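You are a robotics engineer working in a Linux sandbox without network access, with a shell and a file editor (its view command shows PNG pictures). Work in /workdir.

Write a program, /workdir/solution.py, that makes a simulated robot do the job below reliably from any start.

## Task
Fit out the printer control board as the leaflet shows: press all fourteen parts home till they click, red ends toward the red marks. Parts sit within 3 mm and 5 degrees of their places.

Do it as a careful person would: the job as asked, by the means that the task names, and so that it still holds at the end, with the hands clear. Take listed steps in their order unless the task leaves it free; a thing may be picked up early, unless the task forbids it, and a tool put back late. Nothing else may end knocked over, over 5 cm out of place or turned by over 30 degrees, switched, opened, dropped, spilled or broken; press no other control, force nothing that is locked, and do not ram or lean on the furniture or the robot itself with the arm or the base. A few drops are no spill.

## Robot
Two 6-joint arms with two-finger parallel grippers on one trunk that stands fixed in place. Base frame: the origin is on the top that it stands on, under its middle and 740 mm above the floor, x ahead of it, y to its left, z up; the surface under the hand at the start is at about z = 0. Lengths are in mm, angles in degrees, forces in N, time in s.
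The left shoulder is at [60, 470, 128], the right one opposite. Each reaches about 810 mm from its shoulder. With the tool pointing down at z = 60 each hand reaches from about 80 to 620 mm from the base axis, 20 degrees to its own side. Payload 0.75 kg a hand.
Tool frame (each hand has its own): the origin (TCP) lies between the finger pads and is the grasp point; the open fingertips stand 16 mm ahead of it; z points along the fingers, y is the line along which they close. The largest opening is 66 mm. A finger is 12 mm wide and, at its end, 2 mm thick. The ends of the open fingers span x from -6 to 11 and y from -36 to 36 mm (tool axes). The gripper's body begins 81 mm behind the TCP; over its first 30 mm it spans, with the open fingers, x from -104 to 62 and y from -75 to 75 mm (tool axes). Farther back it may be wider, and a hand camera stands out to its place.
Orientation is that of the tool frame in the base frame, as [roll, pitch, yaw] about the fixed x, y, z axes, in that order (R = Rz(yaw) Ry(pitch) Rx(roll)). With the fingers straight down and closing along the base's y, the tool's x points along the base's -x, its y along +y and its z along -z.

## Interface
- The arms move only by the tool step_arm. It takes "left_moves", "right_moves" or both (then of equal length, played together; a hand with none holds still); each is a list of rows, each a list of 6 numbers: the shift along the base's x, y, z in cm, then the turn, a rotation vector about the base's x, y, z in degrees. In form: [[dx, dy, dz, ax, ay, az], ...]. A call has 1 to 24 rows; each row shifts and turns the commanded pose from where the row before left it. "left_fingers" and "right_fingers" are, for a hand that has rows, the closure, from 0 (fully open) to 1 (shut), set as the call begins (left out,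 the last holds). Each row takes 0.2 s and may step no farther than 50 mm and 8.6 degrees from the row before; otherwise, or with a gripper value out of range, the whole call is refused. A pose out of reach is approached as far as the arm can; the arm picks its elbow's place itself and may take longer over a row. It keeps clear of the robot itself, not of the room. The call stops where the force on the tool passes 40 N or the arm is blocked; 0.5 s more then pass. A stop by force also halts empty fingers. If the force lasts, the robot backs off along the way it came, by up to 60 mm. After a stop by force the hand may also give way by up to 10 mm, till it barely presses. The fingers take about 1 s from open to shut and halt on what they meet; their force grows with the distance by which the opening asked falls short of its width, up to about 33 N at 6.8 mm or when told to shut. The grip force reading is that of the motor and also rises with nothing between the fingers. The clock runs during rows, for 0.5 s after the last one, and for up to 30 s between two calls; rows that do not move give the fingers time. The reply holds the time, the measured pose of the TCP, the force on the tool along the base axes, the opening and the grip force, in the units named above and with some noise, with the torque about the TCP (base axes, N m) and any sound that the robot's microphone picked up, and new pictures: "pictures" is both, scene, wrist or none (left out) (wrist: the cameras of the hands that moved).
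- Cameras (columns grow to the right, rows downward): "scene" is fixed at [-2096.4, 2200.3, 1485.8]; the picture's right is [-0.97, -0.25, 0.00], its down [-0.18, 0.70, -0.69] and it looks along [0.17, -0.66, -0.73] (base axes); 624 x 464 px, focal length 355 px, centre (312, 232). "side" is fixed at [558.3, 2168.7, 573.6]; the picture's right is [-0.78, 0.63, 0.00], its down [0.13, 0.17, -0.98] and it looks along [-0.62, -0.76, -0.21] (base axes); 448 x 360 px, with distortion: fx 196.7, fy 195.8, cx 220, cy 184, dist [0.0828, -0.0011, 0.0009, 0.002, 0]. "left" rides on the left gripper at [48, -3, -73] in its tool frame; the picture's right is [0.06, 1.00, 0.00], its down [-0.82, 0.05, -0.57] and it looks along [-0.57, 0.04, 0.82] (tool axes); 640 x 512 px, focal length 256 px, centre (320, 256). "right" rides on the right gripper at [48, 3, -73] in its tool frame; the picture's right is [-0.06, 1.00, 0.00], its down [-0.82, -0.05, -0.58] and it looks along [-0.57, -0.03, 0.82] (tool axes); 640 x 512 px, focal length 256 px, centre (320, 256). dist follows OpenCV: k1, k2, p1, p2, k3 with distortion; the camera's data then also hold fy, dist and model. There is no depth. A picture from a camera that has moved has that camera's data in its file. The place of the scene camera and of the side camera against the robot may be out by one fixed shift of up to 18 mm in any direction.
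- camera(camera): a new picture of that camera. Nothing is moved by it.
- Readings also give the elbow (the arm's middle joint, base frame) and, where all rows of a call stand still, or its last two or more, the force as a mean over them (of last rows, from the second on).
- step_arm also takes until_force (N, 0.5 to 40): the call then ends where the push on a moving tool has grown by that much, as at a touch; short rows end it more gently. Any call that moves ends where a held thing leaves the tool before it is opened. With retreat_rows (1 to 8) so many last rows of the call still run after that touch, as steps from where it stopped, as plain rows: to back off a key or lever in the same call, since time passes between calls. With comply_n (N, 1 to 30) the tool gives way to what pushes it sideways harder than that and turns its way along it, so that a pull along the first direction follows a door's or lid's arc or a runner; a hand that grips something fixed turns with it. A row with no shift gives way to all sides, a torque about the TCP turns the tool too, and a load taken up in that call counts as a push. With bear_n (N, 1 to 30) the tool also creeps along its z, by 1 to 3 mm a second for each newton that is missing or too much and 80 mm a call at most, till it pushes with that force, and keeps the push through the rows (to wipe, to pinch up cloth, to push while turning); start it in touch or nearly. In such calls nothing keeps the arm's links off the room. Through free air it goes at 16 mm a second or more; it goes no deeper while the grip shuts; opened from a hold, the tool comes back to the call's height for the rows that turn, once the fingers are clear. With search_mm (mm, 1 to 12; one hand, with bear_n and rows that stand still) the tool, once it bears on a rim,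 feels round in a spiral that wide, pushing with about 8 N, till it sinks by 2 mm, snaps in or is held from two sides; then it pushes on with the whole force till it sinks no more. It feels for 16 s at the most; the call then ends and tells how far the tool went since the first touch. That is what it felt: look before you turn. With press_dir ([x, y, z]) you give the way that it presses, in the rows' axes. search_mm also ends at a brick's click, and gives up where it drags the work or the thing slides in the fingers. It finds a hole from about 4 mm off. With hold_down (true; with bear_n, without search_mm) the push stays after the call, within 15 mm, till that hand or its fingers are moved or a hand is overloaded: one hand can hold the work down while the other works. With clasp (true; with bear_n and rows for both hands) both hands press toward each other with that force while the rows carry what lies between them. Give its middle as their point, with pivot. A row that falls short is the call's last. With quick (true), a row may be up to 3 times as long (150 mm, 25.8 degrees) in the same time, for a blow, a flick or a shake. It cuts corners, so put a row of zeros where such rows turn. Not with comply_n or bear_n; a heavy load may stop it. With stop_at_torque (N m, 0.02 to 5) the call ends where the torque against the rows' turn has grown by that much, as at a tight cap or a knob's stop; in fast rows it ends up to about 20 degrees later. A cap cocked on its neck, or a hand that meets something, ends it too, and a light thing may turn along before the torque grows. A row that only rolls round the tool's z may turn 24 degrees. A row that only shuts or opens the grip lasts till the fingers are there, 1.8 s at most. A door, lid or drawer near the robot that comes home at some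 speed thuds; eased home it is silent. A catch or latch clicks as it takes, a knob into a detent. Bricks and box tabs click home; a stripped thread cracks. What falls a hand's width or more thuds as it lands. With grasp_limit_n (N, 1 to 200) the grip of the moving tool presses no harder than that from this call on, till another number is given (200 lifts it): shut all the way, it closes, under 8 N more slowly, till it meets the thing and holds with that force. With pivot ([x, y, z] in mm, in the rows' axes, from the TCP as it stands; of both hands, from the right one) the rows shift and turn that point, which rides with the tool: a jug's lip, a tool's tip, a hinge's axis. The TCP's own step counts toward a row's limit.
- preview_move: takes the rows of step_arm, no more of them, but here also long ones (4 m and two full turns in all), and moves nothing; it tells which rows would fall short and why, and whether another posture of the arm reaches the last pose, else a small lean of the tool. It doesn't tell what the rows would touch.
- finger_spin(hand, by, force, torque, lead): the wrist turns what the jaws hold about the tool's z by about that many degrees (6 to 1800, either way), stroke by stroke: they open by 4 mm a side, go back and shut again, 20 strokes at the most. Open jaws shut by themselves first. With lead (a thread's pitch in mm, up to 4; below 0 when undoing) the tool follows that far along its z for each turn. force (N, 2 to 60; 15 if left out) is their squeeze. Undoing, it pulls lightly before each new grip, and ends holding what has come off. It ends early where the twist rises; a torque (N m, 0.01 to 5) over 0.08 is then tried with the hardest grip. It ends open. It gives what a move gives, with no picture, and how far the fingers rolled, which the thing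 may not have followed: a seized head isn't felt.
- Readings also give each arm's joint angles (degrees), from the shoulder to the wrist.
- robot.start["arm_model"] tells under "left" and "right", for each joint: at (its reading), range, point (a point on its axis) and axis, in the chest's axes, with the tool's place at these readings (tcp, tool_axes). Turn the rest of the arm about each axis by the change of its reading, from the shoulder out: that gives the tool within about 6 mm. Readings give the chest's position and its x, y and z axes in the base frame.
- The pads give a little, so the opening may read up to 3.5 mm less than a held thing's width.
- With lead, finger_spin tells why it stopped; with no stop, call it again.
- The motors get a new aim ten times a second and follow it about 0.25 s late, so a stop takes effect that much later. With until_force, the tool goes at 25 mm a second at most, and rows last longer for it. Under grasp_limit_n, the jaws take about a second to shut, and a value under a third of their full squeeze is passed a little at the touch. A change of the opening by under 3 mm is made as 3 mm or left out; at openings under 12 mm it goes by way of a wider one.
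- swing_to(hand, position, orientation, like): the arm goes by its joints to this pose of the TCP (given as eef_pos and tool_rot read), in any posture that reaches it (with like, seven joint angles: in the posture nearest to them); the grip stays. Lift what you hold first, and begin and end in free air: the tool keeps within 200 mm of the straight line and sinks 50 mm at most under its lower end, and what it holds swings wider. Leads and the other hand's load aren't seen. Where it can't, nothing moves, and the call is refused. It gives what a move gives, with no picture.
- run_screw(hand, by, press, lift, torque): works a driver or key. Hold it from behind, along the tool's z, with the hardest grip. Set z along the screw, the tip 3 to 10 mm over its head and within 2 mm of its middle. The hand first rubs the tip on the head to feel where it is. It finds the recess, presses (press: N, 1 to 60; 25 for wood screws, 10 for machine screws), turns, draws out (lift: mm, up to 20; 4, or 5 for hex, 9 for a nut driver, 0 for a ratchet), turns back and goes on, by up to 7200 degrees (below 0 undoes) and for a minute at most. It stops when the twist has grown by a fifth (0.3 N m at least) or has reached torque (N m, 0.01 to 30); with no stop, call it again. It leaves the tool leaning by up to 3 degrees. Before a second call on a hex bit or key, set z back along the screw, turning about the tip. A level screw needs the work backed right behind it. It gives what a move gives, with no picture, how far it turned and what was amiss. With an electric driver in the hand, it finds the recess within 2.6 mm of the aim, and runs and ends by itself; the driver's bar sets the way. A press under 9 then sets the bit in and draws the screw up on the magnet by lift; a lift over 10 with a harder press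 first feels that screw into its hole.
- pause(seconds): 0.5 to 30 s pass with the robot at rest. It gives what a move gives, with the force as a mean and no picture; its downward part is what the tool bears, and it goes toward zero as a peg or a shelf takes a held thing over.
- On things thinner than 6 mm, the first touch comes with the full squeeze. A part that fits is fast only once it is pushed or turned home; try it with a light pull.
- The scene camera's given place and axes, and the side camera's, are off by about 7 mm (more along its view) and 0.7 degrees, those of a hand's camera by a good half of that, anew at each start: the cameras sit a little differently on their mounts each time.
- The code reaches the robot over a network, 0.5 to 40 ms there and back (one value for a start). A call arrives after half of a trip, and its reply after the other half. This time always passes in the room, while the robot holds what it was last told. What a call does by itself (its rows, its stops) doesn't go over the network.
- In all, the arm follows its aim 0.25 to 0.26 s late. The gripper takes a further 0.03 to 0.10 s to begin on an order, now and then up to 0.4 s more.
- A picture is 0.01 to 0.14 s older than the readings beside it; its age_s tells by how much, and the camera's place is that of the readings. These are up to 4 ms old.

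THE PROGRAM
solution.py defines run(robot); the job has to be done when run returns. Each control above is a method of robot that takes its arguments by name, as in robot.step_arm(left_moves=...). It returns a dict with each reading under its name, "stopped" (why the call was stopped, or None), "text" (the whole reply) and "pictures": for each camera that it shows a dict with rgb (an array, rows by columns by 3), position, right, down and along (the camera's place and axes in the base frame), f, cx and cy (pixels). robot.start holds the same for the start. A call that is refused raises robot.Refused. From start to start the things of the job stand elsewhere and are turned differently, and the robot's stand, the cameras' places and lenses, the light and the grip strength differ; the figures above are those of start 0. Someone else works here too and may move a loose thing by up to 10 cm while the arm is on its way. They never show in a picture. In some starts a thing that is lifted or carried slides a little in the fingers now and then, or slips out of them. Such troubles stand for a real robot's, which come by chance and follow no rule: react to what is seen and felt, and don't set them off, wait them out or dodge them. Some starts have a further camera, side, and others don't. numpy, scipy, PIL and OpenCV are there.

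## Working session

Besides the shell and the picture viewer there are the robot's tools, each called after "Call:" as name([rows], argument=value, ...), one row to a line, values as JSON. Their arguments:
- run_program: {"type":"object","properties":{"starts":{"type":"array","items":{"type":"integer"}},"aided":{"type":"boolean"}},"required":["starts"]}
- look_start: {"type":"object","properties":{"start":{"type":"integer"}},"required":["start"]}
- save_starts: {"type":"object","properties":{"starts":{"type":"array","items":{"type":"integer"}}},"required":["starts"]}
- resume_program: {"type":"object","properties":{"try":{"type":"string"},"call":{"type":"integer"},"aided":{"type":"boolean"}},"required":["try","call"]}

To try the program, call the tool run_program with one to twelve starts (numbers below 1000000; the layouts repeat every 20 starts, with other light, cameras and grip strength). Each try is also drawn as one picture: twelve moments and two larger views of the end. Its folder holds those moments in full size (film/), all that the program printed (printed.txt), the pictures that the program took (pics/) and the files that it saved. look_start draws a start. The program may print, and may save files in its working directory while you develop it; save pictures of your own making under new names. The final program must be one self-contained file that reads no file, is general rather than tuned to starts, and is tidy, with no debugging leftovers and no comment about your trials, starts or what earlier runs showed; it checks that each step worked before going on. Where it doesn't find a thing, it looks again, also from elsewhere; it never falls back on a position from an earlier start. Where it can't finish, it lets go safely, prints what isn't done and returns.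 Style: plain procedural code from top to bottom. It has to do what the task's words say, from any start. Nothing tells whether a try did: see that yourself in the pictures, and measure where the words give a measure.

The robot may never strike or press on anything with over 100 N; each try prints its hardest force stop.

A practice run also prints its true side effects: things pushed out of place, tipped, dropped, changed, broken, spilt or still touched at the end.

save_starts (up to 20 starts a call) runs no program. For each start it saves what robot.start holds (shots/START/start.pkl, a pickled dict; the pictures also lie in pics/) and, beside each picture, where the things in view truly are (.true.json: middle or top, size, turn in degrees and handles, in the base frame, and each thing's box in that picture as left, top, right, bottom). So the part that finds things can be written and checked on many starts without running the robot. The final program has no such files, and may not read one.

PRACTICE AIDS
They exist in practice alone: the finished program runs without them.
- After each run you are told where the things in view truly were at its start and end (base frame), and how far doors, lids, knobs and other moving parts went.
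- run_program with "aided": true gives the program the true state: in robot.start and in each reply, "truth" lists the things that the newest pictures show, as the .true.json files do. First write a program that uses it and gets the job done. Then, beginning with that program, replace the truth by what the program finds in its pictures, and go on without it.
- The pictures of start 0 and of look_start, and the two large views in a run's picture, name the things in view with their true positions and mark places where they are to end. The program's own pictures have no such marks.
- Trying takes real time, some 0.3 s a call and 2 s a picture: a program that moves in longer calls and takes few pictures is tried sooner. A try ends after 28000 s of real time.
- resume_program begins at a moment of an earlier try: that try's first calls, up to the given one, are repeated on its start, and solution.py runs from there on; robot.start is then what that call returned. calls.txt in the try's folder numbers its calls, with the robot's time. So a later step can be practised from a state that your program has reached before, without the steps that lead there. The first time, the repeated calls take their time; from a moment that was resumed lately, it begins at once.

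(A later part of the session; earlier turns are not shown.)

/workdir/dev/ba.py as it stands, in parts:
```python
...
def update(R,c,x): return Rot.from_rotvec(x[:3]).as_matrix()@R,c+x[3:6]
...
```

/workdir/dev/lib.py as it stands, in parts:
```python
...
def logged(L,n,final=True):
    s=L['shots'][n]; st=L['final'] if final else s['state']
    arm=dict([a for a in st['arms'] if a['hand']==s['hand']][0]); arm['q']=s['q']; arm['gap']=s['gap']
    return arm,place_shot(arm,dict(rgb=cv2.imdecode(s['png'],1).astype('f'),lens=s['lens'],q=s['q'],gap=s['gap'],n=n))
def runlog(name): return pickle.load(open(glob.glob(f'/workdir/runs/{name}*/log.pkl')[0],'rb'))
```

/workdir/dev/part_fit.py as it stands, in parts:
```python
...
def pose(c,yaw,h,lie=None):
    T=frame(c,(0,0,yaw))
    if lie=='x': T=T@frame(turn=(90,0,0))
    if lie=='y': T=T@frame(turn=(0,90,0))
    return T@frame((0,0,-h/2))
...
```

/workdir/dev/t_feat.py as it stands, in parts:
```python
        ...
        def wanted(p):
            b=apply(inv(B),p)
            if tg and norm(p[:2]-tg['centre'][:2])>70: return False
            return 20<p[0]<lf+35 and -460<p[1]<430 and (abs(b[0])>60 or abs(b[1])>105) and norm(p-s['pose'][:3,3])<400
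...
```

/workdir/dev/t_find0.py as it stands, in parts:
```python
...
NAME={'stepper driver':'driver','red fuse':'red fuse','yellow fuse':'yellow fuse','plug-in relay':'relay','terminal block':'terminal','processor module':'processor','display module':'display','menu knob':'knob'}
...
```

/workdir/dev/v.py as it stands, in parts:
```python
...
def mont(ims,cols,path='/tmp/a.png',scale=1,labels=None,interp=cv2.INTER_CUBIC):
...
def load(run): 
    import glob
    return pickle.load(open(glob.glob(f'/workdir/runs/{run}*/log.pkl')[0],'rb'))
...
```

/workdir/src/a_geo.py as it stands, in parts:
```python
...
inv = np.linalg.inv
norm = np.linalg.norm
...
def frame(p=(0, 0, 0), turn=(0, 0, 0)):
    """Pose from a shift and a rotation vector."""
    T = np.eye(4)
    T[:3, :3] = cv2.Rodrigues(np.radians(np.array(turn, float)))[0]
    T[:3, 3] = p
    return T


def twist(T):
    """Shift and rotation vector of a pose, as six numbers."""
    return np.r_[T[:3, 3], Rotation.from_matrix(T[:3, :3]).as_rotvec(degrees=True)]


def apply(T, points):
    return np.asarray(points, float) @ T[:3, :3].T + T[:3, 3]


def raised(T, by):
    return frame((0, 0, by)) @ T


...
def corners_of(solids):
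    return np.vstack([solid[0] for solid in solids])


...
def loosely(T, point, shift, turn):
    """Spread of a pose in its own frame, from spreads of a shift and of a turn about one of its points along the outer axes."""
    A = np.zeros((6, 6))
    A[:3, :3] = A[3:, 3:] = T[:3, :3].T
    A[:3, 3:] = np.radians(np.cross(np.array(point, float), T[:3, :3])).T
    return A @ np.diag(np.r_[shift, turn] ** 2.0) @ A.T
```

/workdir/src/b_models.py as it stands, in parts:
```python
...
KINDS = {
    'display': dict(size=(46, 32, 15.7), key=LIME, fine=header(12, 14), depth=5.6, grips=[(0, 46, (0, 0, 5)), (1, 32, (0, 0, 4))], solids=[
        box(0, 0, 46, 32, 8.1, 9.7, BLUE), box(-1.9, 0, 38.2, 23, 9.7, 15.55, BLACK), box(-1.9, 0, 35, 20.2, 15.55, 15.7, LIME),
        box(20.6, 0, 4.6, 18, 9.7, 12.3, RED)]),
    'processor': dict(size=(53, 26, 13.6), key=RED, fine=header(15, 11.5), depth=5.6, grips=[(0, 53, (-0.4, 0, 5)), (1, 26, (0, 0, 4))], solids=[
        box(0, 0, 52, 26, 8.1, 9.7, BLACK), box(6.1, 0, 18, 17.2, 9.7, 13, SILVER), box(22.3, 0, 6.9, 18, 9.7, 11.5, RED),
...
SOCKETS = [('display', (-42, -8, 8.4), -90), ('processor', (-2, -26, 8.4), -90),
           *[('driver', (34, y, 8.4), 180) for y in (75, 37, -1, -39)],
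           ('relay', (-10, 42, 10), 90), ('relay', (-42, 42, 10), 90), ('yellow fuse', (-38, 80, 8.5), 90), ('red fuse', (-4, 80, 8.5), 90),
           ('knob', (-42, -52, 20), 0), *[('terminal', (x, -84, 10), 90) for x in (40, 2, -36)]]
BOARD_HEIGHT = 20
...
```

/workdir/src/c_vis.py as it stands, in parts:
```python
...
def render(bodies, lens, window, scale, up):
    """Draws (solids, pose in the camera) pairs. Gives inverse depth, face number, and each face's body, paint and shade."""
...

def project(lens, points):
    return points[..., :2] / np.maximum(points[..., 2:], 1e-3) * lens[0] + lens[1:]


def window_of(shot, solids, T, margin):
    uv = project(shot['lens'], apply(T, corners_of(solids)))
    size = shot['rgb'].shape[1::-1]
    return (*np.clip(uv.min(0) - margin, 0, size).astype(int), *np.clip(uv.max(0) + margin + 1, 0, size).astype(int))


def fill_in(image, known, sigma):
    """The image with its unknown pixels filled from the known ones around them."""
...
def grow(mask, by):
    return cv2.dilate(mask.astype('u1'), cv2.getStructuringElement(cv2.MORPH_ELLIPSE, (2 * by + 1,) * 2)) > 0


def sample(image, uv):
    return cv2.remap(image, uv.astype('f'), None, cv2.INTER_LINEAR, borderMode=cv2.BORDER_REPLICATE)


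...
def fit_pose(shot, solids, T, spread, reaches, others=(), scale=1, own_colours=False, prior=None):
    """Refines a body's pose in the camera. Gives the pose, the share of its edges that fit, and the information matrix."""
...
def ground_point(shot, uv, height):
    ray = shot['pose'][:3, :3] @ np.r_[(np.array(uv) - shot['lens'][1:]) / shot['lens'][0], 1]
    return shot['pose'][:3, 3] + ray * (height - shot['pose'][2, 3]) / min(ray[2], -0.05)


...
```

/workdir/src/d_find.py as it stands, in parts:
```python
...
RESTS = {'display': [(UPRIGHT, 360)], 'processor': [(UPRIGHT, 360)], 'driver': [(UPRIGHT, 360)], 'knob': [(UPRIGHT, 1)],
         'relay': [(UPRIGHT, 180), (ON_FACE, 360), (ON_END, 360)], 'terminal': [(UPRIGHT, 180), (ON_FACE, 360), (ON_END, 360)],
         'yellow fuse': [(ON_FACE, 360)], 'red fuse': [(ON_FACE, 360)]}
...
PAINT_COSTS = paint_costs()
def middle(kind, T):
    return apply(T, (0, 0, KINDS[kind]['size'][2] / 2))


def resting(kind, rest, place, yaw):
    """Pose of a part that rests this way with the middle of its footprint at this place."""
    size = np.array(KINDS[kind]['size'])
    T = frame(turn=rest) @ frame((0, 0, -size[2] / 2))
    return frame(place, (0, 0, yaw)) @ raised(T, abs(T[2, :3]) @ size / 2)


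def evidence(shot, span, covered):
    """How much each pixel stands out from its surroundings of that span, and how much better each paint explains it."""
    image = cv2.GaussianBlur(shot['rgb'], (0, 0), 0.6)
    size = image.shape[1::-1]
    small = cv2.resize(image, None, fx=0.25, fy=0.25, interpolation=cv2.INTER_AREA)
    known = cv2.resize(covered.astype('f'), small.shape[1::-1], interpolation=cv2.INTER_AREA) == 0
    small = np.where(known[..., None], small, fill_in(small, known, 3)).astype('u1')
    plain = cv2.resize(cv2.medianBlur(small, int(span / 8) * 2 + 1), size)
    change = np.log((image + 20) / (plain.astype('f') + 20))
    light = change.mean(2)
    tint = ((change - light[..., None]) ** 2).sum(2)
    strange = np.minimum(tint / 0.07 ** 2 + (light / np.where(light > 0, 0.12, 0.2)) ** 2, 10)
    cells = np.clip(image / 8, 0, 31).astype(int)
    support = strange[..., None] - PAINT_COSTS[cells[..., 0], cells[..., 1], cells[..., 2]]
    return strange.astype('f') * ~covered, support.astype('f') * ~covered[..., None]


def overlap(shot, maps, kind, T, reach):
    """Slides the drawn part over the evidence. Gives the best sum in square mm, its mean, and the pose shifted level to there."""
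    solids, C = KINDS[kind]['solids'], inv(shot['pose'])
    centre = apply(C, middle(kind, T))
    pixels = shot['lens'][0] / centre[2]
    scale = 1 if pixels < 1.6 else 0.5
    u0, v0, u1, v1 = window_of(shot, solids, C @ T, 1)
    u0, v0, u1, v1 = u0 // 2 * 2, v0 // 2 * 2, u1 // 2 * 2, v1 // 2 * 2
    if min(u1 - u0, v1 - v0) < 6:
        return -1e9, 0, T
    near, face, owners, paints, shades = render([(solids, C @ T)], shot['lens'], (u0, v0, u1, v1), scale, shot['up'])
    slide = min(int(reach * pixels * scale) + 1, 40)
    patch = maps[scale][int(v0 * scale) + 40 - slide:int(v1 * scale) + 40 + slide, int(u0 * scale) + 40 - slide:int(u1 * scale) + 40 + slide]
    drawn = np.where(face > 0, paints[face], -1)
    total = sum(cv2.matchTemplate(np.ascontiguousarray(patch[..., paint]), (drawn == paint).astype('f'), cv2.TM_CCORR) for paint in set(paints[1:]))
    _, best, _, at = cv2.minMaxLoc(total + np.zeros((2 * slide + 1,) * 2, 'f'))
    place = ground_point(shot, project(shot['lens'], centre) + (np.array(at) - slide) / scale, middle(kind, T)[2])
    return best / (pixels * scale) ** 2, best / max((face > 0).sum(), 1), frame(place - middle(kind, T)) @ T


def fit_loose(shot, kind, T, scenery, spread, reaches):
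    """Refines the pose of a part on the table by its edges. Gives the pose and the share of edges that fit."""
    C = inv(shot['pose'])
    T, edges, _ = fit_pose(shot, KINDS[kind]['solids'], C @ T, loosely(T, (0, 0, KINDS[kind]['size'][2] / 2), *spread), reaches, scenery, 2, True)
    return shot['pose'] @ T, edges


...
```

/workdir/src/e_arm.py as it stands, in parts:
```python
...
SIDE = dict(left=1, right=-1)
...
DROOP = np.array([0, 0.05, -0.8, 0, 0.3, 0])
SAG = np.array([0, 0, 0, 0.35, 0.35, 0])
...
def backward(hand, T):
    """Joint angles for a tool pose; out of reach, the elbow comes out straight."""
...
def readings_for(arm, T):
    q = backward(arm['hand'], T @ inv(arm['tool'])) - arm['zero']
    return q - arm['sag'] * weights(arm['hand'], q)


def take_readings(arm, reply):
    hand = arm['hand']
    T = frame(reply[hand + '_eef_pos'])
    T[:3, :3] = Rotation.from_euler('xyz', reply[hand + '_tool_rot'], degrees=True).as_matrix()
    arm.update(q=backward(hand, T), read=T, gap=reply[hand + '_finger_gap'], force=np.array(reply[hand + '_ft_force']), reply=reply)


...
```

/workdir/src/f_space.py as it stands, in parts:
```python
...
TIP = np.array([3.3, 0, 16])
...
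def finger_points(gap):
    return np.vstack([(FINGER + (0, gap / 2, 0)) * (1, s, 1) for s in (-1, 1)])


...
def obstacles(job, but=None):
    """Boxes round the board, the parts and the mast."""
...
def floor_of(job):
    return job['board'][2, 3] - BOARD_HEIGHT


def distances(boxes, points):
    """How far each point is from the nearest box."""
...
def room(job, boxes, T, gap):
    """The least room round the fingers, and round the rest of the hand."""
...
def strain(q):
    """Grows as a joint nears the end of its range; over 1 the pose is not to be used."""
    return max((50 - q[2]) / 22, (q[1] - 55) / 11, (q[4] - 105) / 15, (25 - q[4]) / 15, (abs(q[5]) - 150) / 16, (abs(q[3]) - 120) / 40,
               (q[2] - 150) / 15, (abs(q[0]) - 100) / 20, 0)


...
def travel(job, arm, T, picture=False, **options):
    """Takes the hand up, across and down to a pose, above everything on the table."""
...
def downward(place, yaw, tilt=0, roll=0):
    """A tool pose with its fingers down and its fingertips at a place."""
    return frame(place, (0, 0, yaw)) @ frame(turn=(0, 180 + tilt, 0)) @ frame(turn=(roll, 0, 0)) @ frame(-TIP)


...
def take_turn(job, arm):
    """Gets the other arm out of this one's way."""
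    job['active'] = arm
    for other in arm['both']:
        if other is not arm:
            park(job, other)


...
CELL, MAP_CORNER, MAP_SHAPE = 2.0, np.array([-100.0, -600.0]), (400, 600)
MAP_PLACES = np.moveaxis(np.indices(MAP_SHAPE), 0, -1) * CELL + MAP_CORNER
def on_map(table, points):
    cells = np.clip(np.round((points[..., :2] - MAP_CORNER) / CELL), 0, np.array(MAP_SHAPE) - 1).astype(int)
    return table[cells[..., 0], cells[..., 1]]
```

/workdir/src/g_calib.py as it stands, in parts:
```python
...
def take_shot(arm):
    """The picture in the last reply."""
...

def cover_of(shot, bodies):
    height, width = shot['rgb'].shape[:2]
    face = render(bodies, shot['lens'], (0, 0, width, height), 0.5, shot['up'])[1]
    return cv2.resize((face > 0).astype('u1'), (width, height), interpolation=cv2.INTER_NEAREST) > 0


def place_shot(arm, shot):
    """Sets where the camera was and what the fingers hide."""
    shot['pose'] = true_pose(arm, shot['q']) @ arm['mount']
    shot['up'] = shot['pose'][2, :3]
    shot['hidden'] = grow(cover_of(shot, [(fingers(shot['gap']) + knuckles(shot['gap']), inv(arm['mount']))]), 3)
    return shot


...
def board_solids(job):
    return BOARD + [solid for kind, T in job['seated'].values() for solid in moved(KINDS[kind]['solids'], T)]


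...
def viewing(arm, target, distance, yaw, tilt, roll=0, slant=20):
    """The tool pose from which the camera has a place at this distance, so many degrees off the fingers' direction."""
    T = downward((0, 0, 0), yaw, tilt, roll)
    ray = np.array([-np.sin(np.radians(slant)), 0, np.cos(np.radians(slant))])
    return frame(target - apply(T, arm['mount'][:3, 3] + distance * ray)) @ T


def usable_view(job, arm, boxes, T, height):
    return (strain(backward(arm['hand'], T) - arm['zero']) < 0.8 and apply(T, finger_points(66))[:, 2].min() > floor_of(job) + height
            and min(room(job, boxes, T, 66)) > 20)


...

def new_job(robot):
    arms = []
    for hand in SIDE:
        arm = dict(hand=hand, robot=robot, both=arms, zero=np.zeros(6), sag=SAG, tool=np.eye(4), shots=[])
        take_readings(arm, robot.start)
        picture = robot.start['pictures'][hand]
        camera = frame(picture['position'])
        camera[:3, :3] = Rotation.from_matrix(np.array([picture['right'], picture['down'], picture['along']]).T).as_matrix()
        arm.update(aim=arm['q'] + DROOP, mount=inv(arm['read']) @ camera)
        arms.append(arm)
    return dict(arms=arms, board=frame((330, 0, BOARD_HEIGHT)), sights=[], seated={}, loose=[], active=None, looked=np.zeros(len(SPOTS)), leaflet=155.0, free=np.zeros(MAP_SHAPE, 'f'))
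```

```bash
cd /workdir && python3 - <<'E'
p='src/d_find.py'; s=open(p).read()
i=s.index('def evidence'); j=s.index('def overlap')
s=s[:i]+'''def weigh_colours(shot, floor, scenery):
    """Notes for each paint how much better it explains each pixel than the table round that pixel does."""
    image = cv2.GaussianBlur(shot['rgb'], (0, 0), 0.6)
    covered = shot['hidden'] | grow(cover_of(shot, scenery), 2)
    pixels = shot['lens'][0] / (shot['pose'][2, 3] - floor)
    small = cv2.resize(image, None, fx=0.25, fy=0.25, interpolation=cv2.INTER_AREA)
    known = cv2.resize(covered.astype('f'), small.shape[1::-1], interpolation=cv2.INTER_AREA) == 0
    small = np.where(known[..., None], small, fill_in(small, known, 3)).astype('u1')
    plain = cv2.resize(cv2.medianBlur(small, int(9 * pixels) * 2 + 1), image.shape[1::-1])
    change = np.log((image + 20) / (plain.astype('f') + 20))
    light = change.mean(2)
    tint = ((change - light[..., None]) ** 2).sum(2)
    strange = np.minimum(tint / 0.07 ** 2 + (light / np.where(light > 0, 0.12, 0.2)) ** 2, 10)
    cells = np.clip(image / 8, 0, 31).astype(int)
    full = (strange[..., None] - PAINT_COSTS[cells[..., 0], cells[..., 1], cells[..., 2]]).astype('f') * ~covered[..., None]
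    half = (full[::2, ::2] + full[1::2, ::2] + full[::2, 1::2] + full[1::2, 1::2]) / 4
    return dict(shot, scenery=scenery, pixels=pixels, support=full,
                maps={scale: np.pad(m, ((40, 40), (40, 40), (0, 0))) for scale, m in ((1, full), (0.5, half))})


'''+s[j:]
s=s.replace("def overlap(shot, maps, kind, T, reach):","def overlap(shot, kind, T, reach):").replace("patch = maps[scale][","patch = shot['maps'][scale][")
i=s.index('def fit_loose')
s=s[:i]+'''def in_sight(shot, points):
    """The share of these points that the picture shows."""
    u, v = project(shot['lens'], apply(inv(shot['pose']), points)).T
    height, width = shot['hidden'].shape
    inside = (u > 2) & (u < width - 2) & (v > 2) & (v < height - 2)
    return (~shot['hidden'][v[inside].astype(int), u[inside].astype(int)]).sum() / len(u)


def fit_part(shot, kind, T, scenery, spread, reaches):
    """Refines a part's pose by its edges. Gives the pose, the share of edges that fit, and how sure this picture alone is."""
    C, centre = inv(shot['pose']), (0, 0, KINDS[kind]['size'][2] / 2)
    seen, edges, information = fit_pose(shot, KINDS[kind]['solids'], C @ T, spread, reaches, scenery, 2, True)
    ray = np.r_[apply(inv(seen), (0, 0, 0)) - centre, 0, 0, 0] / 35
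    doubt = inv(information + np.eye(6) / 900) + np.outer(ray, ray) + loosely(T, centre, [0.2] * 3, [1.2] * 3)
    return shot['pose'] @ seen, edges, doubt


def blend(estimates):
    """The mean of (pose, spread) pairs."""
    T = estimates[-1][0]
    total = sum(inv(spread) for _, spread in estimates)
    x = np.linalg.solve(total, sum(inv(spread) @ twist(inv(T) @ pose) for pose, spread in estimates))
    return T @ frame(x[:3], x[3:])


def on_table(kind, T, shift=(3, 3, 1), turn=(1, 1, 10)):
    return loosely(T, (0, 0, KINDS[kind]['size'][2] / 2), shift, turn)


def judge(shot, kind, T):
    """Refines a guess and rates it by its edges, its colours, and how well its main colour keeps within its outline."""
    solids, C = KINDS[kind]['solids'], inv(shot['pose'])
    if in_sight(shot, apply(T, corners_of(solids))) < 0.6:
        return None
    pixels = shot['lens'][0] / apply(C, middle(kind, T))[2]
    T, edges, doubt = fit_part(shot, kind, T, shot['scenery'], on_table(kind, T), (4, 3, 2) if pixels > 1.4 else (3, 2))
    score, mean, _ = overlap(shot, kind, T, 0)
    if mean < 0.5:
        return None
    window = u0, v0, u1, v1 = window_of(shot, solids, C @ T, 9)
    inside = grow(render([(solids, C @ T)], shot['lens'], window, 1, shot['up'])[1] > 0, 1)
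    ring = grow(inside, int(3 * pixels) + 1) & ~inside & ~shot['hidden'][v0:v1, u0:u1]
    spill = np.maximum(shot['support'][v0:v1, u0:u1, KINDS[kind]['key']], 0)[ring].sum() / (ring.sum() + 1)
    rating = mean + 5.6 * edges - 1.6 * spill
    if kind == 'knob':
        cap = apply(C @ T, [(x, y, 16.3) for x in np.arange(-3.5, 4) for y in np.arange(-3.5, 4)])
        shine = sample(shot['rgb'], project(shot['lens'], cap)[None] - 0.5).mean(2)
        rating -= 12 * max(0.85 - shine.min() / (shine.max() + 1), 0)
    return dict(kind=kind, pose=T, doubt=doubt, rating=rating, weight=np.log(score) + 1.3 * edges, pixels=pixels)


def guess_poses(shot, kind, uv, floor):
    """The best few ways for a part to lie with its main colour at a place in the picture."""
    spot = corners_of([s for s in KINDS[kind]['solids'] if s[2] == KINDS[kind]['key']]).mean(0)
    tried = []
    for rest, period in RESTS[kind]:
        ring = []
        for yaw in range(0, period, 20):
            T = resting(kind, rest, (0, 0, floor), yaw)
            ring.append(overlap(shot, kind, frame(ground_point(shot, uv, apply(T, spot)[2]) - apply(T, spot)) @ T, 7))
        tried += [t for k, t in enumerate(ring) if t[1] > 0.8 and t[0] >= max(ring[k - 1][0], ring[(k + 1) % len(ring)][0])]
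    tried.sort(key=lambda t: -t[0])
    poses = []
    for score, mean, T in tried[:7]:
        if score > 0.7 * tried[0][0]:
            about = frame(middle(kind, T))
            poses.append(max([(score, mean, T)] + [overlap(shot, kind, about @ frame(turn=(0, 0, turn)) @ inv(about) @ T, 2) for turn in (7, -7)],
                             key=lambda t: t[0])[2])
    return poses


def find_parts(shot, kinds, floor, wanted):
    """Rated guesses at parts of these kinds in a picture, at places that pass the test 'wanted'."""
    found = []
    for kind in kinds:
        blobs = cv2.GaussianBlur(np.maximum(shot['support'][..., KINDS[kind]['key']], 0), (0, 0), (1.5 if kind == 'processor' else 3.5) * shot['pixels'])
        peaks = (blobs == cv2.dilate(blobs, np.ones((int(16 * shot['pixels']),) * 2))) & (blobs > 1.2)
        peaks = [(u, v) for v, u in sorted(zip(*np.nonzero(peaks)), key=lambda at: -blobs[at]) if wanted(ground_point(shot, (u, v), floor + 10))]
        found += [judge(shot, kind, T) for uv in peaks[:12] for T in guess_poses(shot, kind, uv, floor)]
    return [part for part in found if part]


def without_doubles(found):
    kept = []
    for part in sorted(found, key=lambda p: -p['weight']):
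        if not any(same_place(other, part) for other in kept):
            kept.append(part)
    return kept


def same_place(a, b):
    """Whether the middle of one part lies in or close to the other."""
    for part, other in ((a, b), (b, a)):
        size = np.array(KINDS[part['kind']]['size'])
        at = np.r_[middle(other['kind'], other['pose'])[:2], middle(part['kind'], part['pose'])[2]]
        if (abs(apply(inv(part['pose']), at) - (0, 0, size[2] / 2)) < size / 2 + 3).all():
            return True
    return False
'''
open(p,'w').write(s)
p='src/g_calib.py'; s=open(p).read()
i=s.index('def cover_of'); j=s.index('def place_shot'); cov=s[i:j]; s=s[:i]+s[j:]
i=s.index('def new_job'); s=s[:i].rstrip()+'\n'
open(p,'w').write(s)
p='src/c_vis.py'; s=open(p).read()
i=s.index('def project'); s=s[:i]+cov+s[i:]; open(p,'w').write(s)
E
cat > src/h_survey.py <<'E'


# Surveying the table.

SPOTS = np.array([(x, y, 8) for x in range(30, 571, 15) for y in range(-450, 421, 15)], float)


def measure_leaflet(job):
    """Finds the leaflet's foot, where the table's shade gives way to white paper."""
    ahead, across = np.meshgrid(np.arange(145.0, 215), np.arange(-110, 111, 4.0), indexing='ij')
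    places = apply(job['board'], np.stack([ahead, across, np.full(ahead.shape, -BOARD_HEIGHT)], -1))
    feet = []
    for arm in job['arms']:
        for shot in arm['shots']:
            shot = place_shot(arm, shot)
            shown = [in_sight(shot, column) == 1 for column in places.transpose(1, 0, 2)]
            if sum(shown) > 12:
                profile = np.median(sample(shot['rgb'], project(shot['lens'], apply(inv(shot['pose']), places[:, shown])) - 0.5).min(2), axis=1)
                feet.append(ahead[np.argmax(profile[4:] - profile[:-4]), 0] - 4)
    if len(feet) > 2:
        job['leaflet'] = np.median(feet)


def spots_in_view(arm, camera):
    """Which spots of the table a camera pose shows well."""
    uv = project(arm['lens'], apply(inv(camera), SPOTS))
    u, v = np.clip(uv, 0, np.array(arm['clear'].shape[::-1]) - 1).astype(int).T
    return arm['clear'][v, u] & (norm(SPOTS - camera[:3, 3], axis=1) < min(350, 1.35 * camera[2, 3]))


def survey_views(job, arm):
    shot = [shot for shot in arm['shots'] if shot['gap'] > 60][-1]
    arm.update(lens=shot['lens'], clear=~grow(np.pad(shot['hidden'], 1, constant_values=True), 16)[1:-1, 1:-1])
    boxes = obstacles(job)
    views = [viewing(arm, np.array([x, y, 0]), 250, yaw, tilt, slant=7) for x in range(70, 561, 70) for y in range(-385, 386, 70)
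             for yaw, tilt in ((0, 0), (0, -15), (90, 0), (-90, 0), (180, 12), (-50 * SIDE[arm['hand']], -15))]
    return [(T, spots_in_view(arm, T @ arm['mount'])) for T in views if usable_view(job, arm, boxes, T, 90)]


def on_the_table(job, places):
    """Whether a loose part can be at these places."""
    x, y, _ = np.moveaxis(apply(inv(job['board']), places), -1, 0)
    return ((abs(x) > 62) | (abs(y) > 106)) & (x < job['leaflet'] + 35) & (norm(places[..., :2], axis=-1) > 50) & (places[..., 0] > 0)


def look_from(job, arm, T):
    """Takes a picture of the table with open fingers, and notes where the table is plain."""
    take_turn(job, arm)
    travel(job, arm, T, picture=True, **{arm['hand'] + '_fingers': 0.0})
    shot = take_shot(arm)
    C = inv(shot['pose'])
    tone = cv2.GaussianBlur(np.log(shot['rgb'] + 25), (0, 0), 1.5)
    busy = norm(np.dstack([cv2.Sobel(tone, -1, 1, 0), cv2.Sobel(tone, -1, 0, 1)]), axis=2) / 8 > 0.05
    places = np.dstack([MAP_PLACES, np.full(MAP_SHAPE, floor_of(job))])
    u, v = np.moveaxis(np.clip(project(shot['lens'], apply(C, places)), 0, np.array(busy.shape[::-1]) - 1).astype(int), -1, 0)
    shown = arm['clear'][v, u] & (norm(places - shot['pose'][:3, 3], axis=2) < 1.5 * shot['pose'][2, 3])
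    job['plain'][shown] = ~grow(busy, 1)[v, u][shown]
    job['free'] = cv2.distanceTransform(job['plain'].astype('u1'), cv2.DIST_L2, 3) * CELL
    return weigh_colours(shot, floor_of(job) + 1, [(board_solids(job), C @ job['board'])])


def note_part(job, part):
    """Lists a loose part, unless a better sight of that place is listed."""
    part['trust'] = part['rating'] + 2 * np.log(part['pixels'])
    rivals = [other for other in job['loose'] if same_place(other, part)]
    if all(other['trust'] < part['trust'] for other in rivals):
        job['loose'] = [other for other in job['loose'] if not any(other is rival for rival in rivals)] + [part]


def kinds_to_find(job):
    return [kind for index, (kind, _, _) in enumerate(SOCKETS) if index not in job['seated']]


def survey(job, enough, least):
    """Looks at what has been seen least, till enough parts are listed or a view would show less than so many new spots."""
    while not enough():
        worth = 0.15 ** job['looked'] * on_the_table(job, SPOTS)
        gain, arm, T = max(((worth[seen].sum() * (1 if arm is job['active'] else 0.7), arm, T) for arm in job['arms'] for T, seen in arm['views']),
                           key=lambda view: view[0])
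        if gain < least:
            return
        shot = look_from(job, arm, T)
        job['looked'] += spots_in_view(arm, T @ arm['mount'])
        found = find_parts(shot, sorted(set(kinds_to_find(job))), floor_of(job) + 1,
                           lambda place: on_the_table(job, place) and norm(place - shot['pose'][:3, 3]) < 380)
        for part in without_doubles([part for part in found if part['rating'] > 5.5]):
            if part['rating'] > 6.3:
                note_part(job, part)


def listed(job, kind, trust):
    return [part for part in job['loose'] if part['kind'] == kind and part['trust'] > trust]


def forget(job, part):
    job['loose'] = [other for other in job['loose'] if other is not part]


def close_views(job, arm, place):
    """Two views of a place from different sides."""
    boxes, views = obstacles(job), []
    offset = job['chance'].uniform(0, 30)
    for distance in (150, 175, 205, 240):
        for yaw in np.arange(0, 360, 30) + offset:
            for tilt, roll in ((-10, 0), (0, 0), (12, 0), (28, 0), (0, 18), (0, -18), (-22, 0), (-12, 18), (-12, -18), (40, 0)):
                T = viewing(arm, place, distance, yaw, tilt, roll, 16)
                if usable_view(job, arm, boxes, T, 55):
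                    ray = (T @ arm['mount'])[:3, 3] - place
                    views.append((T, ray / norm(ray), backward(arm['hand'], T), distance))
        if len(views) > 20:
            break
    pairs = [(6 * min(norm(a[1] - b[1]), 0.65) + 5 * (min(a[1][2], 0.88) + min(b[1][2], 0.88)) - (a[3] + b[3]) / 80
              - (abs(a[2] - b[2]).max() + 0.3 * abs(a[2] - arm['q']).max()) / 100 + job['chance'].uniform(0, 0.3), a[0], b[0]) for a in views for b in views]
    return max(pairs, key=lambda pair: pair[0])[1:] if pairs else ()


def examine(job, arm, part):
    """Looks closely at a listed part from two sides and lists what is there. Gives the part anew, or None."""
    kind, place = part['kind'], middle(part['kind'], part['pose'])
    shots = [look_from(job, arm, T) for T in close_views(job, arm, place)]
    forget(job, part)
    guesses = [guess for shot in shots for guess in find_parts(shot, sorted(set(kinds_to_find(job))), floor_of(job) + 1,
                                                               lambda at: norm(at[:2] - place[:2]) < 50) if guess['rating'] > 4]
    guesses = [guess for guess in guesses if guess['weight'] > max(other['weight'] for other in guesses if same_place(other, guess)) - 0.6]
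    found = []
    for guess in guesses + [part]:
        views = [view for view in (judge(shot, guess['kind'], guess['pose']) for shot in shots) if view]
        if not views:
            continue
        ratings = [view['rating'] for view in views] + [2]
        lowest = apply(guess['pose'], corners_of(KINDS[guess['kind']]['solids']))[:, 2].min()
        level = raised(guess['pose'], floor_of(job) + 1 - lowest)
        T = blend([(level, on_table(guess['kind'], level, (9, 9, 1.5), (1.5, 1.5, 20)))] + [(view['pose'], view['doubt']) for view in views])
        found.append(dict(kind=guess['kind'], pose=T, rating=0.7 * max(ratings) + 0.3 * sorted(ratings)[-2], pixels=views[0]['pixels'],
                          weight=np.mean([view['weight'] for view in views]) - 0.5 * (len(views) < 2)))
    found = without_doubles([other for other in found if other['rating'] > 6])
    nearest = min([other for other in found if other['kind'] == kind], default=None, key=lambda other: norm(middle(kind, other['pose']) - place))
    if nearest:
        job['loose'] = [other for other in job['loose'] if not same_place(other, nearest)]
        note_part(job, nearest)
    for other in found:
        if other is not nearest:
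            note_part(job, other)
    return nearest
E
cat > src/i_plan.py <<'E'


# Choosing grips.

def socket_poses(index):
    """A part's poses in the board's frame when it is home in this socket."""
    kind, mouth, turn = SOCKETS[index]
    turns = {'display': [0], 'processor': [0], 'driver': [0], 'knob': range(0, 360, 30)}.get(kind, [0, 180])
    return [frame(mouth, (0, 0, turn + more)) @ frame((0, 0, -KINDS[kind]['depth'])) for more in turns]


def lowest(kind, T):
    return apply(T, corners_of(KINDS[kind]['solids']))[:, 2].min()


def grasps_of(kind, T):
    """Ways to hold a part that rests in this pose: the tool's pose on the part, the width there, and a cost."""
    size, up = KINDS[kind]['size'], T[2, :3]
    thin = abs(up) @ size < 8
    grips = [(downward(point, 90 * (axis == 0) + turn), width, 0.4 * rank) for rank, (axis, width, point) in enumerate(KINDS[kind]['grips'])
             for turn in (range(0, 360, 15) if kind == 'knob' else (0, 180))]
    if up[2] < 0.5:
        grips += [(frame((0, 0, size[2] / 2), np.roll((0, 90 * way, 0), 2 * (abs(up[1]) > 0.5))) @ downward((0, 0, 0), turn), size[2], 3)
                  for way in (-1, 1) for turn in (0, 90, 180, 270)]
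    grasps = []
    for G, width, cost in grips:
        if abs(up @ G[:3, 1]) > 0.3 or (cost == 3 and abs(G[2, 1]) < 0.5):
            continue
        level = np.degrees(np.arctan2(up @ G[:3, 0], -up @ G[:3, 2]))
        for lean in (0, 8, -8, 16, -16, 24, -24, 32, -32) + (-44, -47, -50, -53) * int(up[2] < 0.5):
            for roll in (0, 6, -6) if abs(lean) < 20 else (0,):
                hand = T @ G @ frame(TIP, (0, lean - level, 0)) @ frame(turn=(roll, 0, 0)) @ frame(-TIP)
                height = apply(hand, finger_points(width))[:, 2].min() - lowest(kind, T)
                hand = raised(hand, -height if thin else max(2 - height, 0))
                grasps.append(dict(grip=inv(T) @ hand, width=width, roll=roll, thin=thin, cost=cost + (min(abs(lean), 36) / 25) ** 2 + abs(roll) / 3))
    return grasps


def effort(job, arm, boxes, T, gaps):
    """What it costs to have the hand in this pose, with the best of these openings; None where it cannot be."""
    q = readings_for(arm, T)
    stretch = max(strain(q), strain(readings_for(arm, raised(T, 30))))
    if stretch > 1:
        return None
    for gap in gaps:
        tips, body = room(job, boxes, T, gap)
        if body < 4:
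            return None
        if tips > 2.5:
            break
    if tips < -1.5:
        return None
    return 2.5 * stretch ** 2 + max(2.5 - tips, 0) * 0.8 + max(14 - body, 0) * 0.2 + (gaps[0] - gap) * 0.1 + (q[5] / 200) ** 2, gap


def pick_options(job, boxes, kind, T, grasps):
    """The grasps with which an arm can take a part from this pose."""
    options = []
    for grasp in grasps:
        for arm in [grasp['arm']] if 'arm' in grasp else job['arms']:
            found = effort(job, arm, boxes, T @ grasp['grip'], [min(grasp['width'] + more, 66) for more in (15, 10, 6)])
            if found:
                options.append(dict(grasp, arm=arm, gap=found[1], cost=grasp['cost'] + found[0]))
    return options


def socket_options(job, boxes, index, grasps):
    """The grasps with which an arm can press a part home."""
    options = []
    for grasp in grasps:
        if grasp['roll'] or grasp['grip'][2, 2] > -0.65:
            continue
        for arm in [grasp['arm']] if 'arm' in grasp else job['arms']:
            for home in socket_poses(index)[:2] if SOCKETS[index][0] != 'knob' else socket_poses(index)[::2]:
                found = effort(job, arm, boxes, job['board'] @ home @ grasp['grip'], [grasp['width'] + 5])
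                if found:
                    options.append(dict(grasp, arm=arm, home=home, cost=grasp['cost'] + found[0]))
    return sorted(options, key=lambda option: option['cost'])


def free_spots(job, boxes):
    """Plain places near the board to set a part down on, with room round them; the best first."""
    x, y, _ = apply(inv(job['board']), SPOTS).T
    spots = SPOTS[(x < job['leaflet'] - 50) & (abs(y) < 235) & (on_map(job['free'], SPOTS) > 20)] * (1, 1, 0) + (0, 0, floor_of(job) + 1)
    spots = spots[distances(boxes, spots + (0, 0, 8)) > 29] if len(spots) else spots
    merit = np.minimum(on_map(job['free'], spots), 40) - norm(spots[:, :2] - (170, 0), axis=1) / 6
    chosen = []
    for spot in spots[np.argsort(-merit)]:
        if all(norm(spot - other) > 28 for other in chosen):
            chosen.append(spot)
    return chosen[:16]


def set_down_at(kind, T, spot, yaw):
    """The pose of a part that rests as it does now, level, at another place and turned by so much."""
    up = np.eye(3)[np.argmax(abs(T[2, :3]))]
    up *= np.sign(up @ T[2, :3])
    level = frame(turn=Rotation.align_vectors([(0, 0, 1)], [T[:3, :3] @ up])[0].as_rotvec(degrees=True))
    T = frame(turn=(0, 0, yaw)) @ level @ T
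    return frame((*(spot - middle(kind, T))[:2], spot[2] - lowest(kind, T))) @ T


def plan(job, part, index):
    """The next move for a part: a grasp, and its home or else a better place on the table to take it from."""
    kind, boxes = part['kind'], obstacles(job, part)
    grasps = grasps_of(kind, part['pose'])
    picks = sorted(pick_options(job, boxes, kind, part['pose'], grasps), key=lambda option: option['cost'])
    best = next(iter(socket_options(job, boxes, index, picks)), None)
    if not picks or (best and best['cost'] < picks[0]['cost'] + 4.5):
        return best
    presses = socket_options(job, boxes, index, grasps)[:6]
    for spot in free_spots(job, boxes):
        for yaw in range(0, 360, 20):
            T = set_down_at(kind, part['pose'], spot, yaw)
            onward = min([option['cost'] for option in pick_options(job, boxes, kind, T, presses)], default=30)
            for option in picks[:24]:
                if best and option['cost'] + onward + 3 > best['cost']:
                    break
                found = effort(job, option['arm'], boxes, T @ option['grip'], [option['width'] + 8])
                if found and onward < 30 and (not best or option['cost'] + found[0] + onward + 3 < best['cost']):
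                    best = dict(option, place=T, cost=option['cost'] + found[0] + onward + 3)
    return best
E
cat > src/y_run.py <<'E'


def new_job(robot):
    arms = []
    for hand in SIDE:
        arm = dict(hand=hand, robot=robot, both=arms, zero=np.zeros(6), sag=SAG, tool=np.eye(4), shots=[], views=[])
        take_readings(arm, robot.start)
        picture = robot.start['pictures'][hand]
        camera = frame(picture['position'])
        camera[:3, :3] = Rotation.from_matrix(np.array([picture['right'], picture['down'], picture['along']]).T).as_matrix()
        arm.update(aim=arm['q'] + DROOP, mount=inv(arm['read']) @ camera)
        arms.append(arm)
    return dict(arms=arms, active=None, board=frame((330, 0, BOARD_HEIGHT)), sights=[], seated={}, loose=[], leaflet=155.0,
                looked=np.zeros(len(SPOTS)), plain=np.zeros(MAP_SHAPE, bool), free=np.zeros(MAP_SHAPE, 'f'), chance=np.random.default_rng(0))
E
cat >> dev/lib.py <<'E'
def offline_job(L):
    """A job rebuilt from a log, with a stub robot."""
    st=L['final']; arms=[dict(a,shots=[],views=[],q=np.array([0,20,70,0,90,0.])) for a in st['arms']]
    for a in arms: a['both']=arms
    return dict(arms=arms,active=None,board=st['board'],sights=[],seated={},loose=[],leaflet=155.,looked=np.zeros(len(SPOTS)),plain=np.zeros(MAP_SHAPE,bool),free=np.zeros(MAP_SHAPE,'f'),chance=np.random.default_rng(0))
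E
cat > dev/t_survey.py <<'E'
import lib
from lib import *
from t_find0 import NAME
import multiprocessing as mp
cv2.setNumThreads(1)
def one(r):
    L=runlog(r[5:]); job=offline_job(L); A={a['hand']:a for a in job['arms']}; out=[]
    for n in range(L['survey0']): A[L['shots'][n]['hand']]['shots'].append(logged(L,n)[1])
    measure_leaflet(job)
    for a in job['arms']: a['views']=survey_views(job,a)
    lib.take_turn=lambda *a:None; lib.travel=lambda *a,**k:None; t0=time.process_time()
    for n in range(L['survey0'],L['close0']):
        lib.take_shot=lambda arm:logged(L,n)[1]
        shot=look_from(job,A[L['shots'][n]['hand']],None)
        found=find_parts(shot,KINDS,floor_of(job)+1,lambda place:on_the_table(job,place) and norm(place-shot['pose'][:3,3])<380)
        for part in without_doubles([p for p in found if p['rating']>5.5]):
            if part['rating']>6.3: note_part(job,part)
    TR={(t['name'],tuple(t['centre'])):t for s in L['shots'][L['survey0']:L['close0']] for t in s['truth'] if t['name'] in NAME}
    for p in sorted(job['loose'],key=lambda p:-p['trust']):
        m=[k for k,t in TR.items() if NAME[k[0]]==p['kind'] and norm(middle(p['kind'],p['pose'])[:2]-k[1][:2])<14]
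        out.append(('' if m else '!!')+f"{p['kind'][:3]}{'L' if p['pose'][2,2]<.5 else ''} {p['trust']:.1f}")
        for k in m: TR.pop(k)
    for a in job['arms']: a['shots']=[]
    pickle.dump(job,open(f'/tmp/job{r[-3:]}.pkl','wb'))
    print(r,'leaflet',job['leaflet'],f'cpu {time.process_time()-t0:.0f}',' '.join(out),'MISS',list(TR),flush=True)
    return np.dstack([np.clip(job['free']*6,0,255)]*3).astype('u1')[::-1,::-1][:350,60:540]
if __name__=='__main__':
    with mp.Pool(2) as p: mont(p.map(one,sorted(glob.glob('runs/013*')),1),3)
E
time ./py dev/t_survey.py; ./py -c "
import pickle;L=pickle.load(open('runs/013_start101/log.pkl','rb'));print([s['gap'] for s in L['shots'][:10]])"
```

```text
runs/013_start101 leaflet 176.0 cpu 55 rel 12.3 redL 11.7 dri 11.5 dri 11.5 dis 11.4 ter 11.4 dri 11.1 rel 10.7 terL 10.4 yelL 10.2 pro 10.0 ter 10.0 kno 9.9 dri 9.7 !!yelL 7.2 !!relL 6.9 !!yelL 6.6 MISS []
runs/013_start119 leaflet 173.0 cpu 58 redL 13.5 dri 11.9 yelL 11.9 dis 11.8 dri 11.6 rel 11.0 relL 10.8 dri 10.6 ter 10.3 pro 10.3 ter 9.9 ter 9.5 dri 9.4 kno 9.1 !!relL 7.1 !!yelL 6.9 !!yelL 6.6 !!pro 6.0 MISS []
runs/013_start126 leaflet 172.0 cpu 51 kno 14.1 yelL 11.8 redL 11.6 dis 11.5 rel 10.8 dri 10.5 dri 9.8 dri 9.6 dri 9.4 pro 9.3 ter 9.0 ter 8.8 ter 8.3 rel 8.3 !!pro 6.9 !!pro 6.5 !!relL 5.7 MISS []
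runs/013_start148 leaflet 181.0 cpu 57 redL 12.6 relL 12.5 kno 12.1 dri 12.0 dis 11.6 dri 11.6 dri 11.5 ter 10.8 dri 10.7 relL 10.5 yelL 10.3 pro 10.1 ter 9.8 ter 9.0 !!redL 6.4 MISS []
runs/013_start153 leaflet 179.0 cpu 65 yelL 12.3 kno 12.0 terL 11.9 rel 11.8 redL 11.8 pro 11.5 dis 11.2 dri 10.4 dri 10.4 ter 10.4 dri 9.9 dri 9.8 ter 9.2 relL 7.7 !!redL 7.2 !!redL 6.8 MISS []
runs/013_start176 leaflet 170.0 cpu 59 kno 13.2 yelL 12.3 rel 12.2 dri 12.2 redL 11.6 dis 11.5 rel 11.3 ter 10.7 ter 10.1 dri 9.9 ter 9.5 pro 9.1 dri 8.8 !!yelL 7.4 dri 7.3 !!pro 7.1 !!redL 6.5 MISS []
[26.0, 65.9, 65.9, 65.9, 65.9, 65.9, 65.9, 65.9, 65.9, 26.0]
real	2m57.896s
user	5m48.424s
sys	0m0.633s
```

View /tmp/a.png

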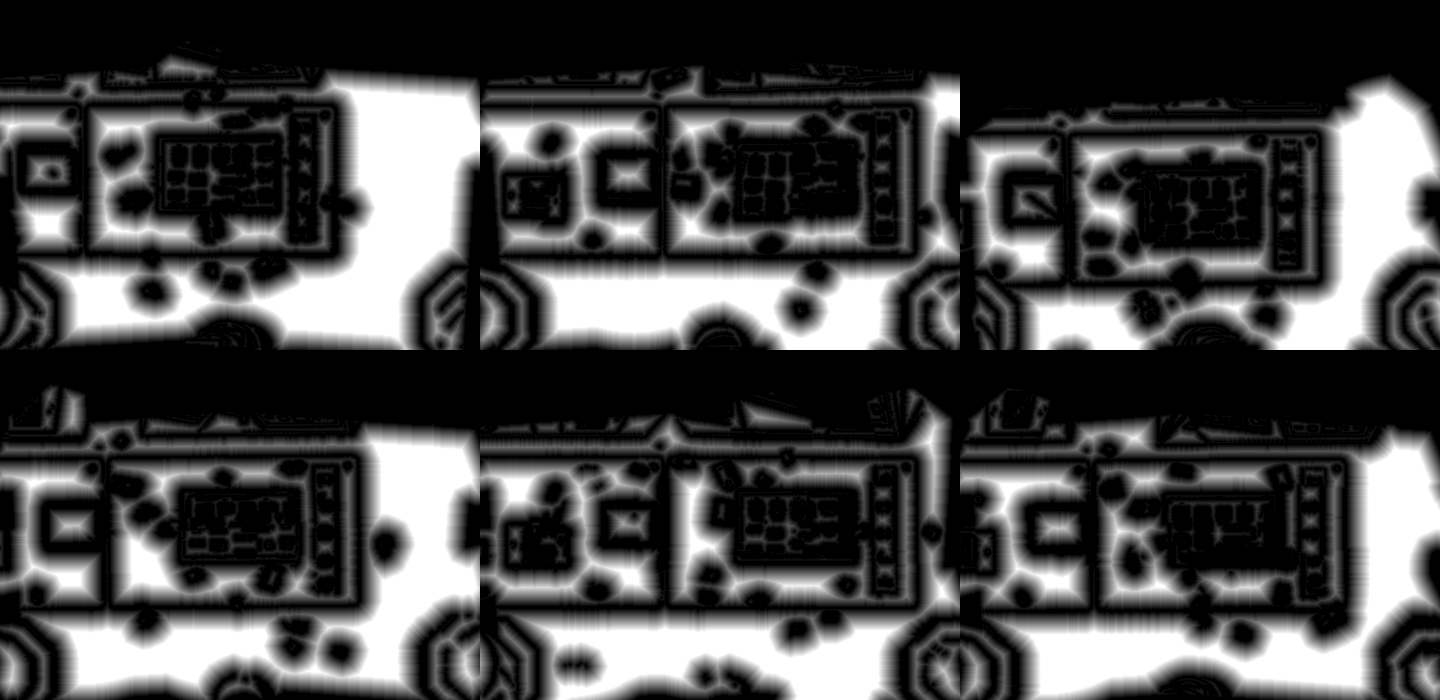

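```bash
cd /workdir && cat > dev/t_plan.py <<'E'
from lib import *
import multiprocessing as mp
def one(f):
    job=pickle.load(open(f,'rb')); out=[]; t0=time.process_time()
    for index,(kind,_,_) in enumerate(SOCKETS):
        part=max(listed(job,kind,0),key=lambda p:p['trust']); s=f"{kind[:3]}{'L' if part['pose'][2,2]<.5 else ''}"
        for k in range(3):
            o=plan(job,part,index)
            if o is None: s+=f" NONE{middle(kind,part['pose'])[:2].round()}"; break
            T=part['pose']@o['grip']; s+=f" {o['arm']['hand'][0]}{np.degrees(np.arccos(-T[2,2])):.0f}/{o['cost']:.1f}"
            if 'home' in o: break
            part['pose']=o['place']; s+=f">{middle(kind,o['place'])[0]:.0f},{middle(kind,o['place'])[1]:.0f}"
        forget(job,part); job['seated'][index]=(kind,socket_poses(index)[0]); out.append(s)
    print(f,f'cpu {time.process_time()-t0:.0f}',' | '.join(out),flush=True)
if __name__=='__main__':
    with mp.Pool(2) as p: p.map(one,sorted(glob.glob('/tmp/job*.pkl')),1)
E
./py dev/t_plan.py
```

```text
/tmp/job101.pkl cpu 7 dis l0/0.6 | pro l0/0.2 | dri l0/0.2 | dri l16/1.0 | dri l0/0.4 | dri l8/0.6 | rel l0/0.1 | rel l0/0.3 | yelL r8/5.9>135,105 l47/2.7 | redL r0/7.2>225,-60 l50/4.2 | kno l0/0.0 | ter r1/0.1 | terL l24/7.7>120,-120 r50/3.2 | ter r8/0.6
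/tmp/job119.pkl cpu 10 dis r16/0.9 | pro l24/4.5>225,-30 r0/0.1 | dri r8/0.4 | dri r0/0.2 | dri r24/1.2 | dri r0/0.1 | rel r0/0.1 | relL r16/7.8>225,15 r50/2.5 | yelL r0/5.6>225,-30 l47/2.6 | redL r8/8.5>135,60 r53/5.2 | kno r0/0.0 | ter r0/0.0 | ter r0/0.2 | ter r8/0.4
/tmp/job126.pkl cpu 6 dis l0/0.1 | pro r8/0.2 | dri l0/0.1 | dri l0/0.4 | dri l0/1.8 | dri l8/0.6 | rel l24/1.1 | rel l16/2.7 | yelL l0/6.7>180,105 l50/3.4 | redL r0/7.3>165,-105 l50/4.1 | kno r0/0.0 | ter r8/0.2 | ter r0/0.3 | ter r0/0.1
/tmp/job148.pkl cpu 8 dis l1/0.5 | pro l8/0.3 | dri l8/0.6 | dri l0/0.1 | dri l8/0.2 | dri l16/1.1 | relL l47/5.3 | relL l44/3.4 | yelL r47/3.4 | redL r0/7.6>225,45 l50/4.6 | kno r0/0.0 | ter r0/0.2 | ter r0/0.2 | ter r0/0.3
/tmp/job153.pkl cpu 10 dis r0/0.4 | pro r16/1.1 | dri l24/1.5 | dri r0/0.2 | dri r0/0.2 | dri r0/0.1 | rel l24/1.8 | relL r47/5.3 | yelL r0/5.7>225,-30 l47/2.5 | redL r0/7.8>225,-30 r50/4.7 | kno r0/0.0 | terL r0/5.7>135,30 r50/2.5 | ter r0/0.0 | ter r0/0.2
/tmp/job176.pkl cpu 7 dis r0/0.2 | pro r0/0.1 | dri l8/0.4 | dri r0/0.1 | dri r16/0.9 | dri r0/0.4 | rel l0/0.2 | rel l0/0.2 | yelL r0/6.7>210,45 r50/3.4 | redL l16/9.6>135,-45 r50/6.1 | kno l16/0.7 | ter r0/0.2 | ter r24/1.7 | ter r0/0.1
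```

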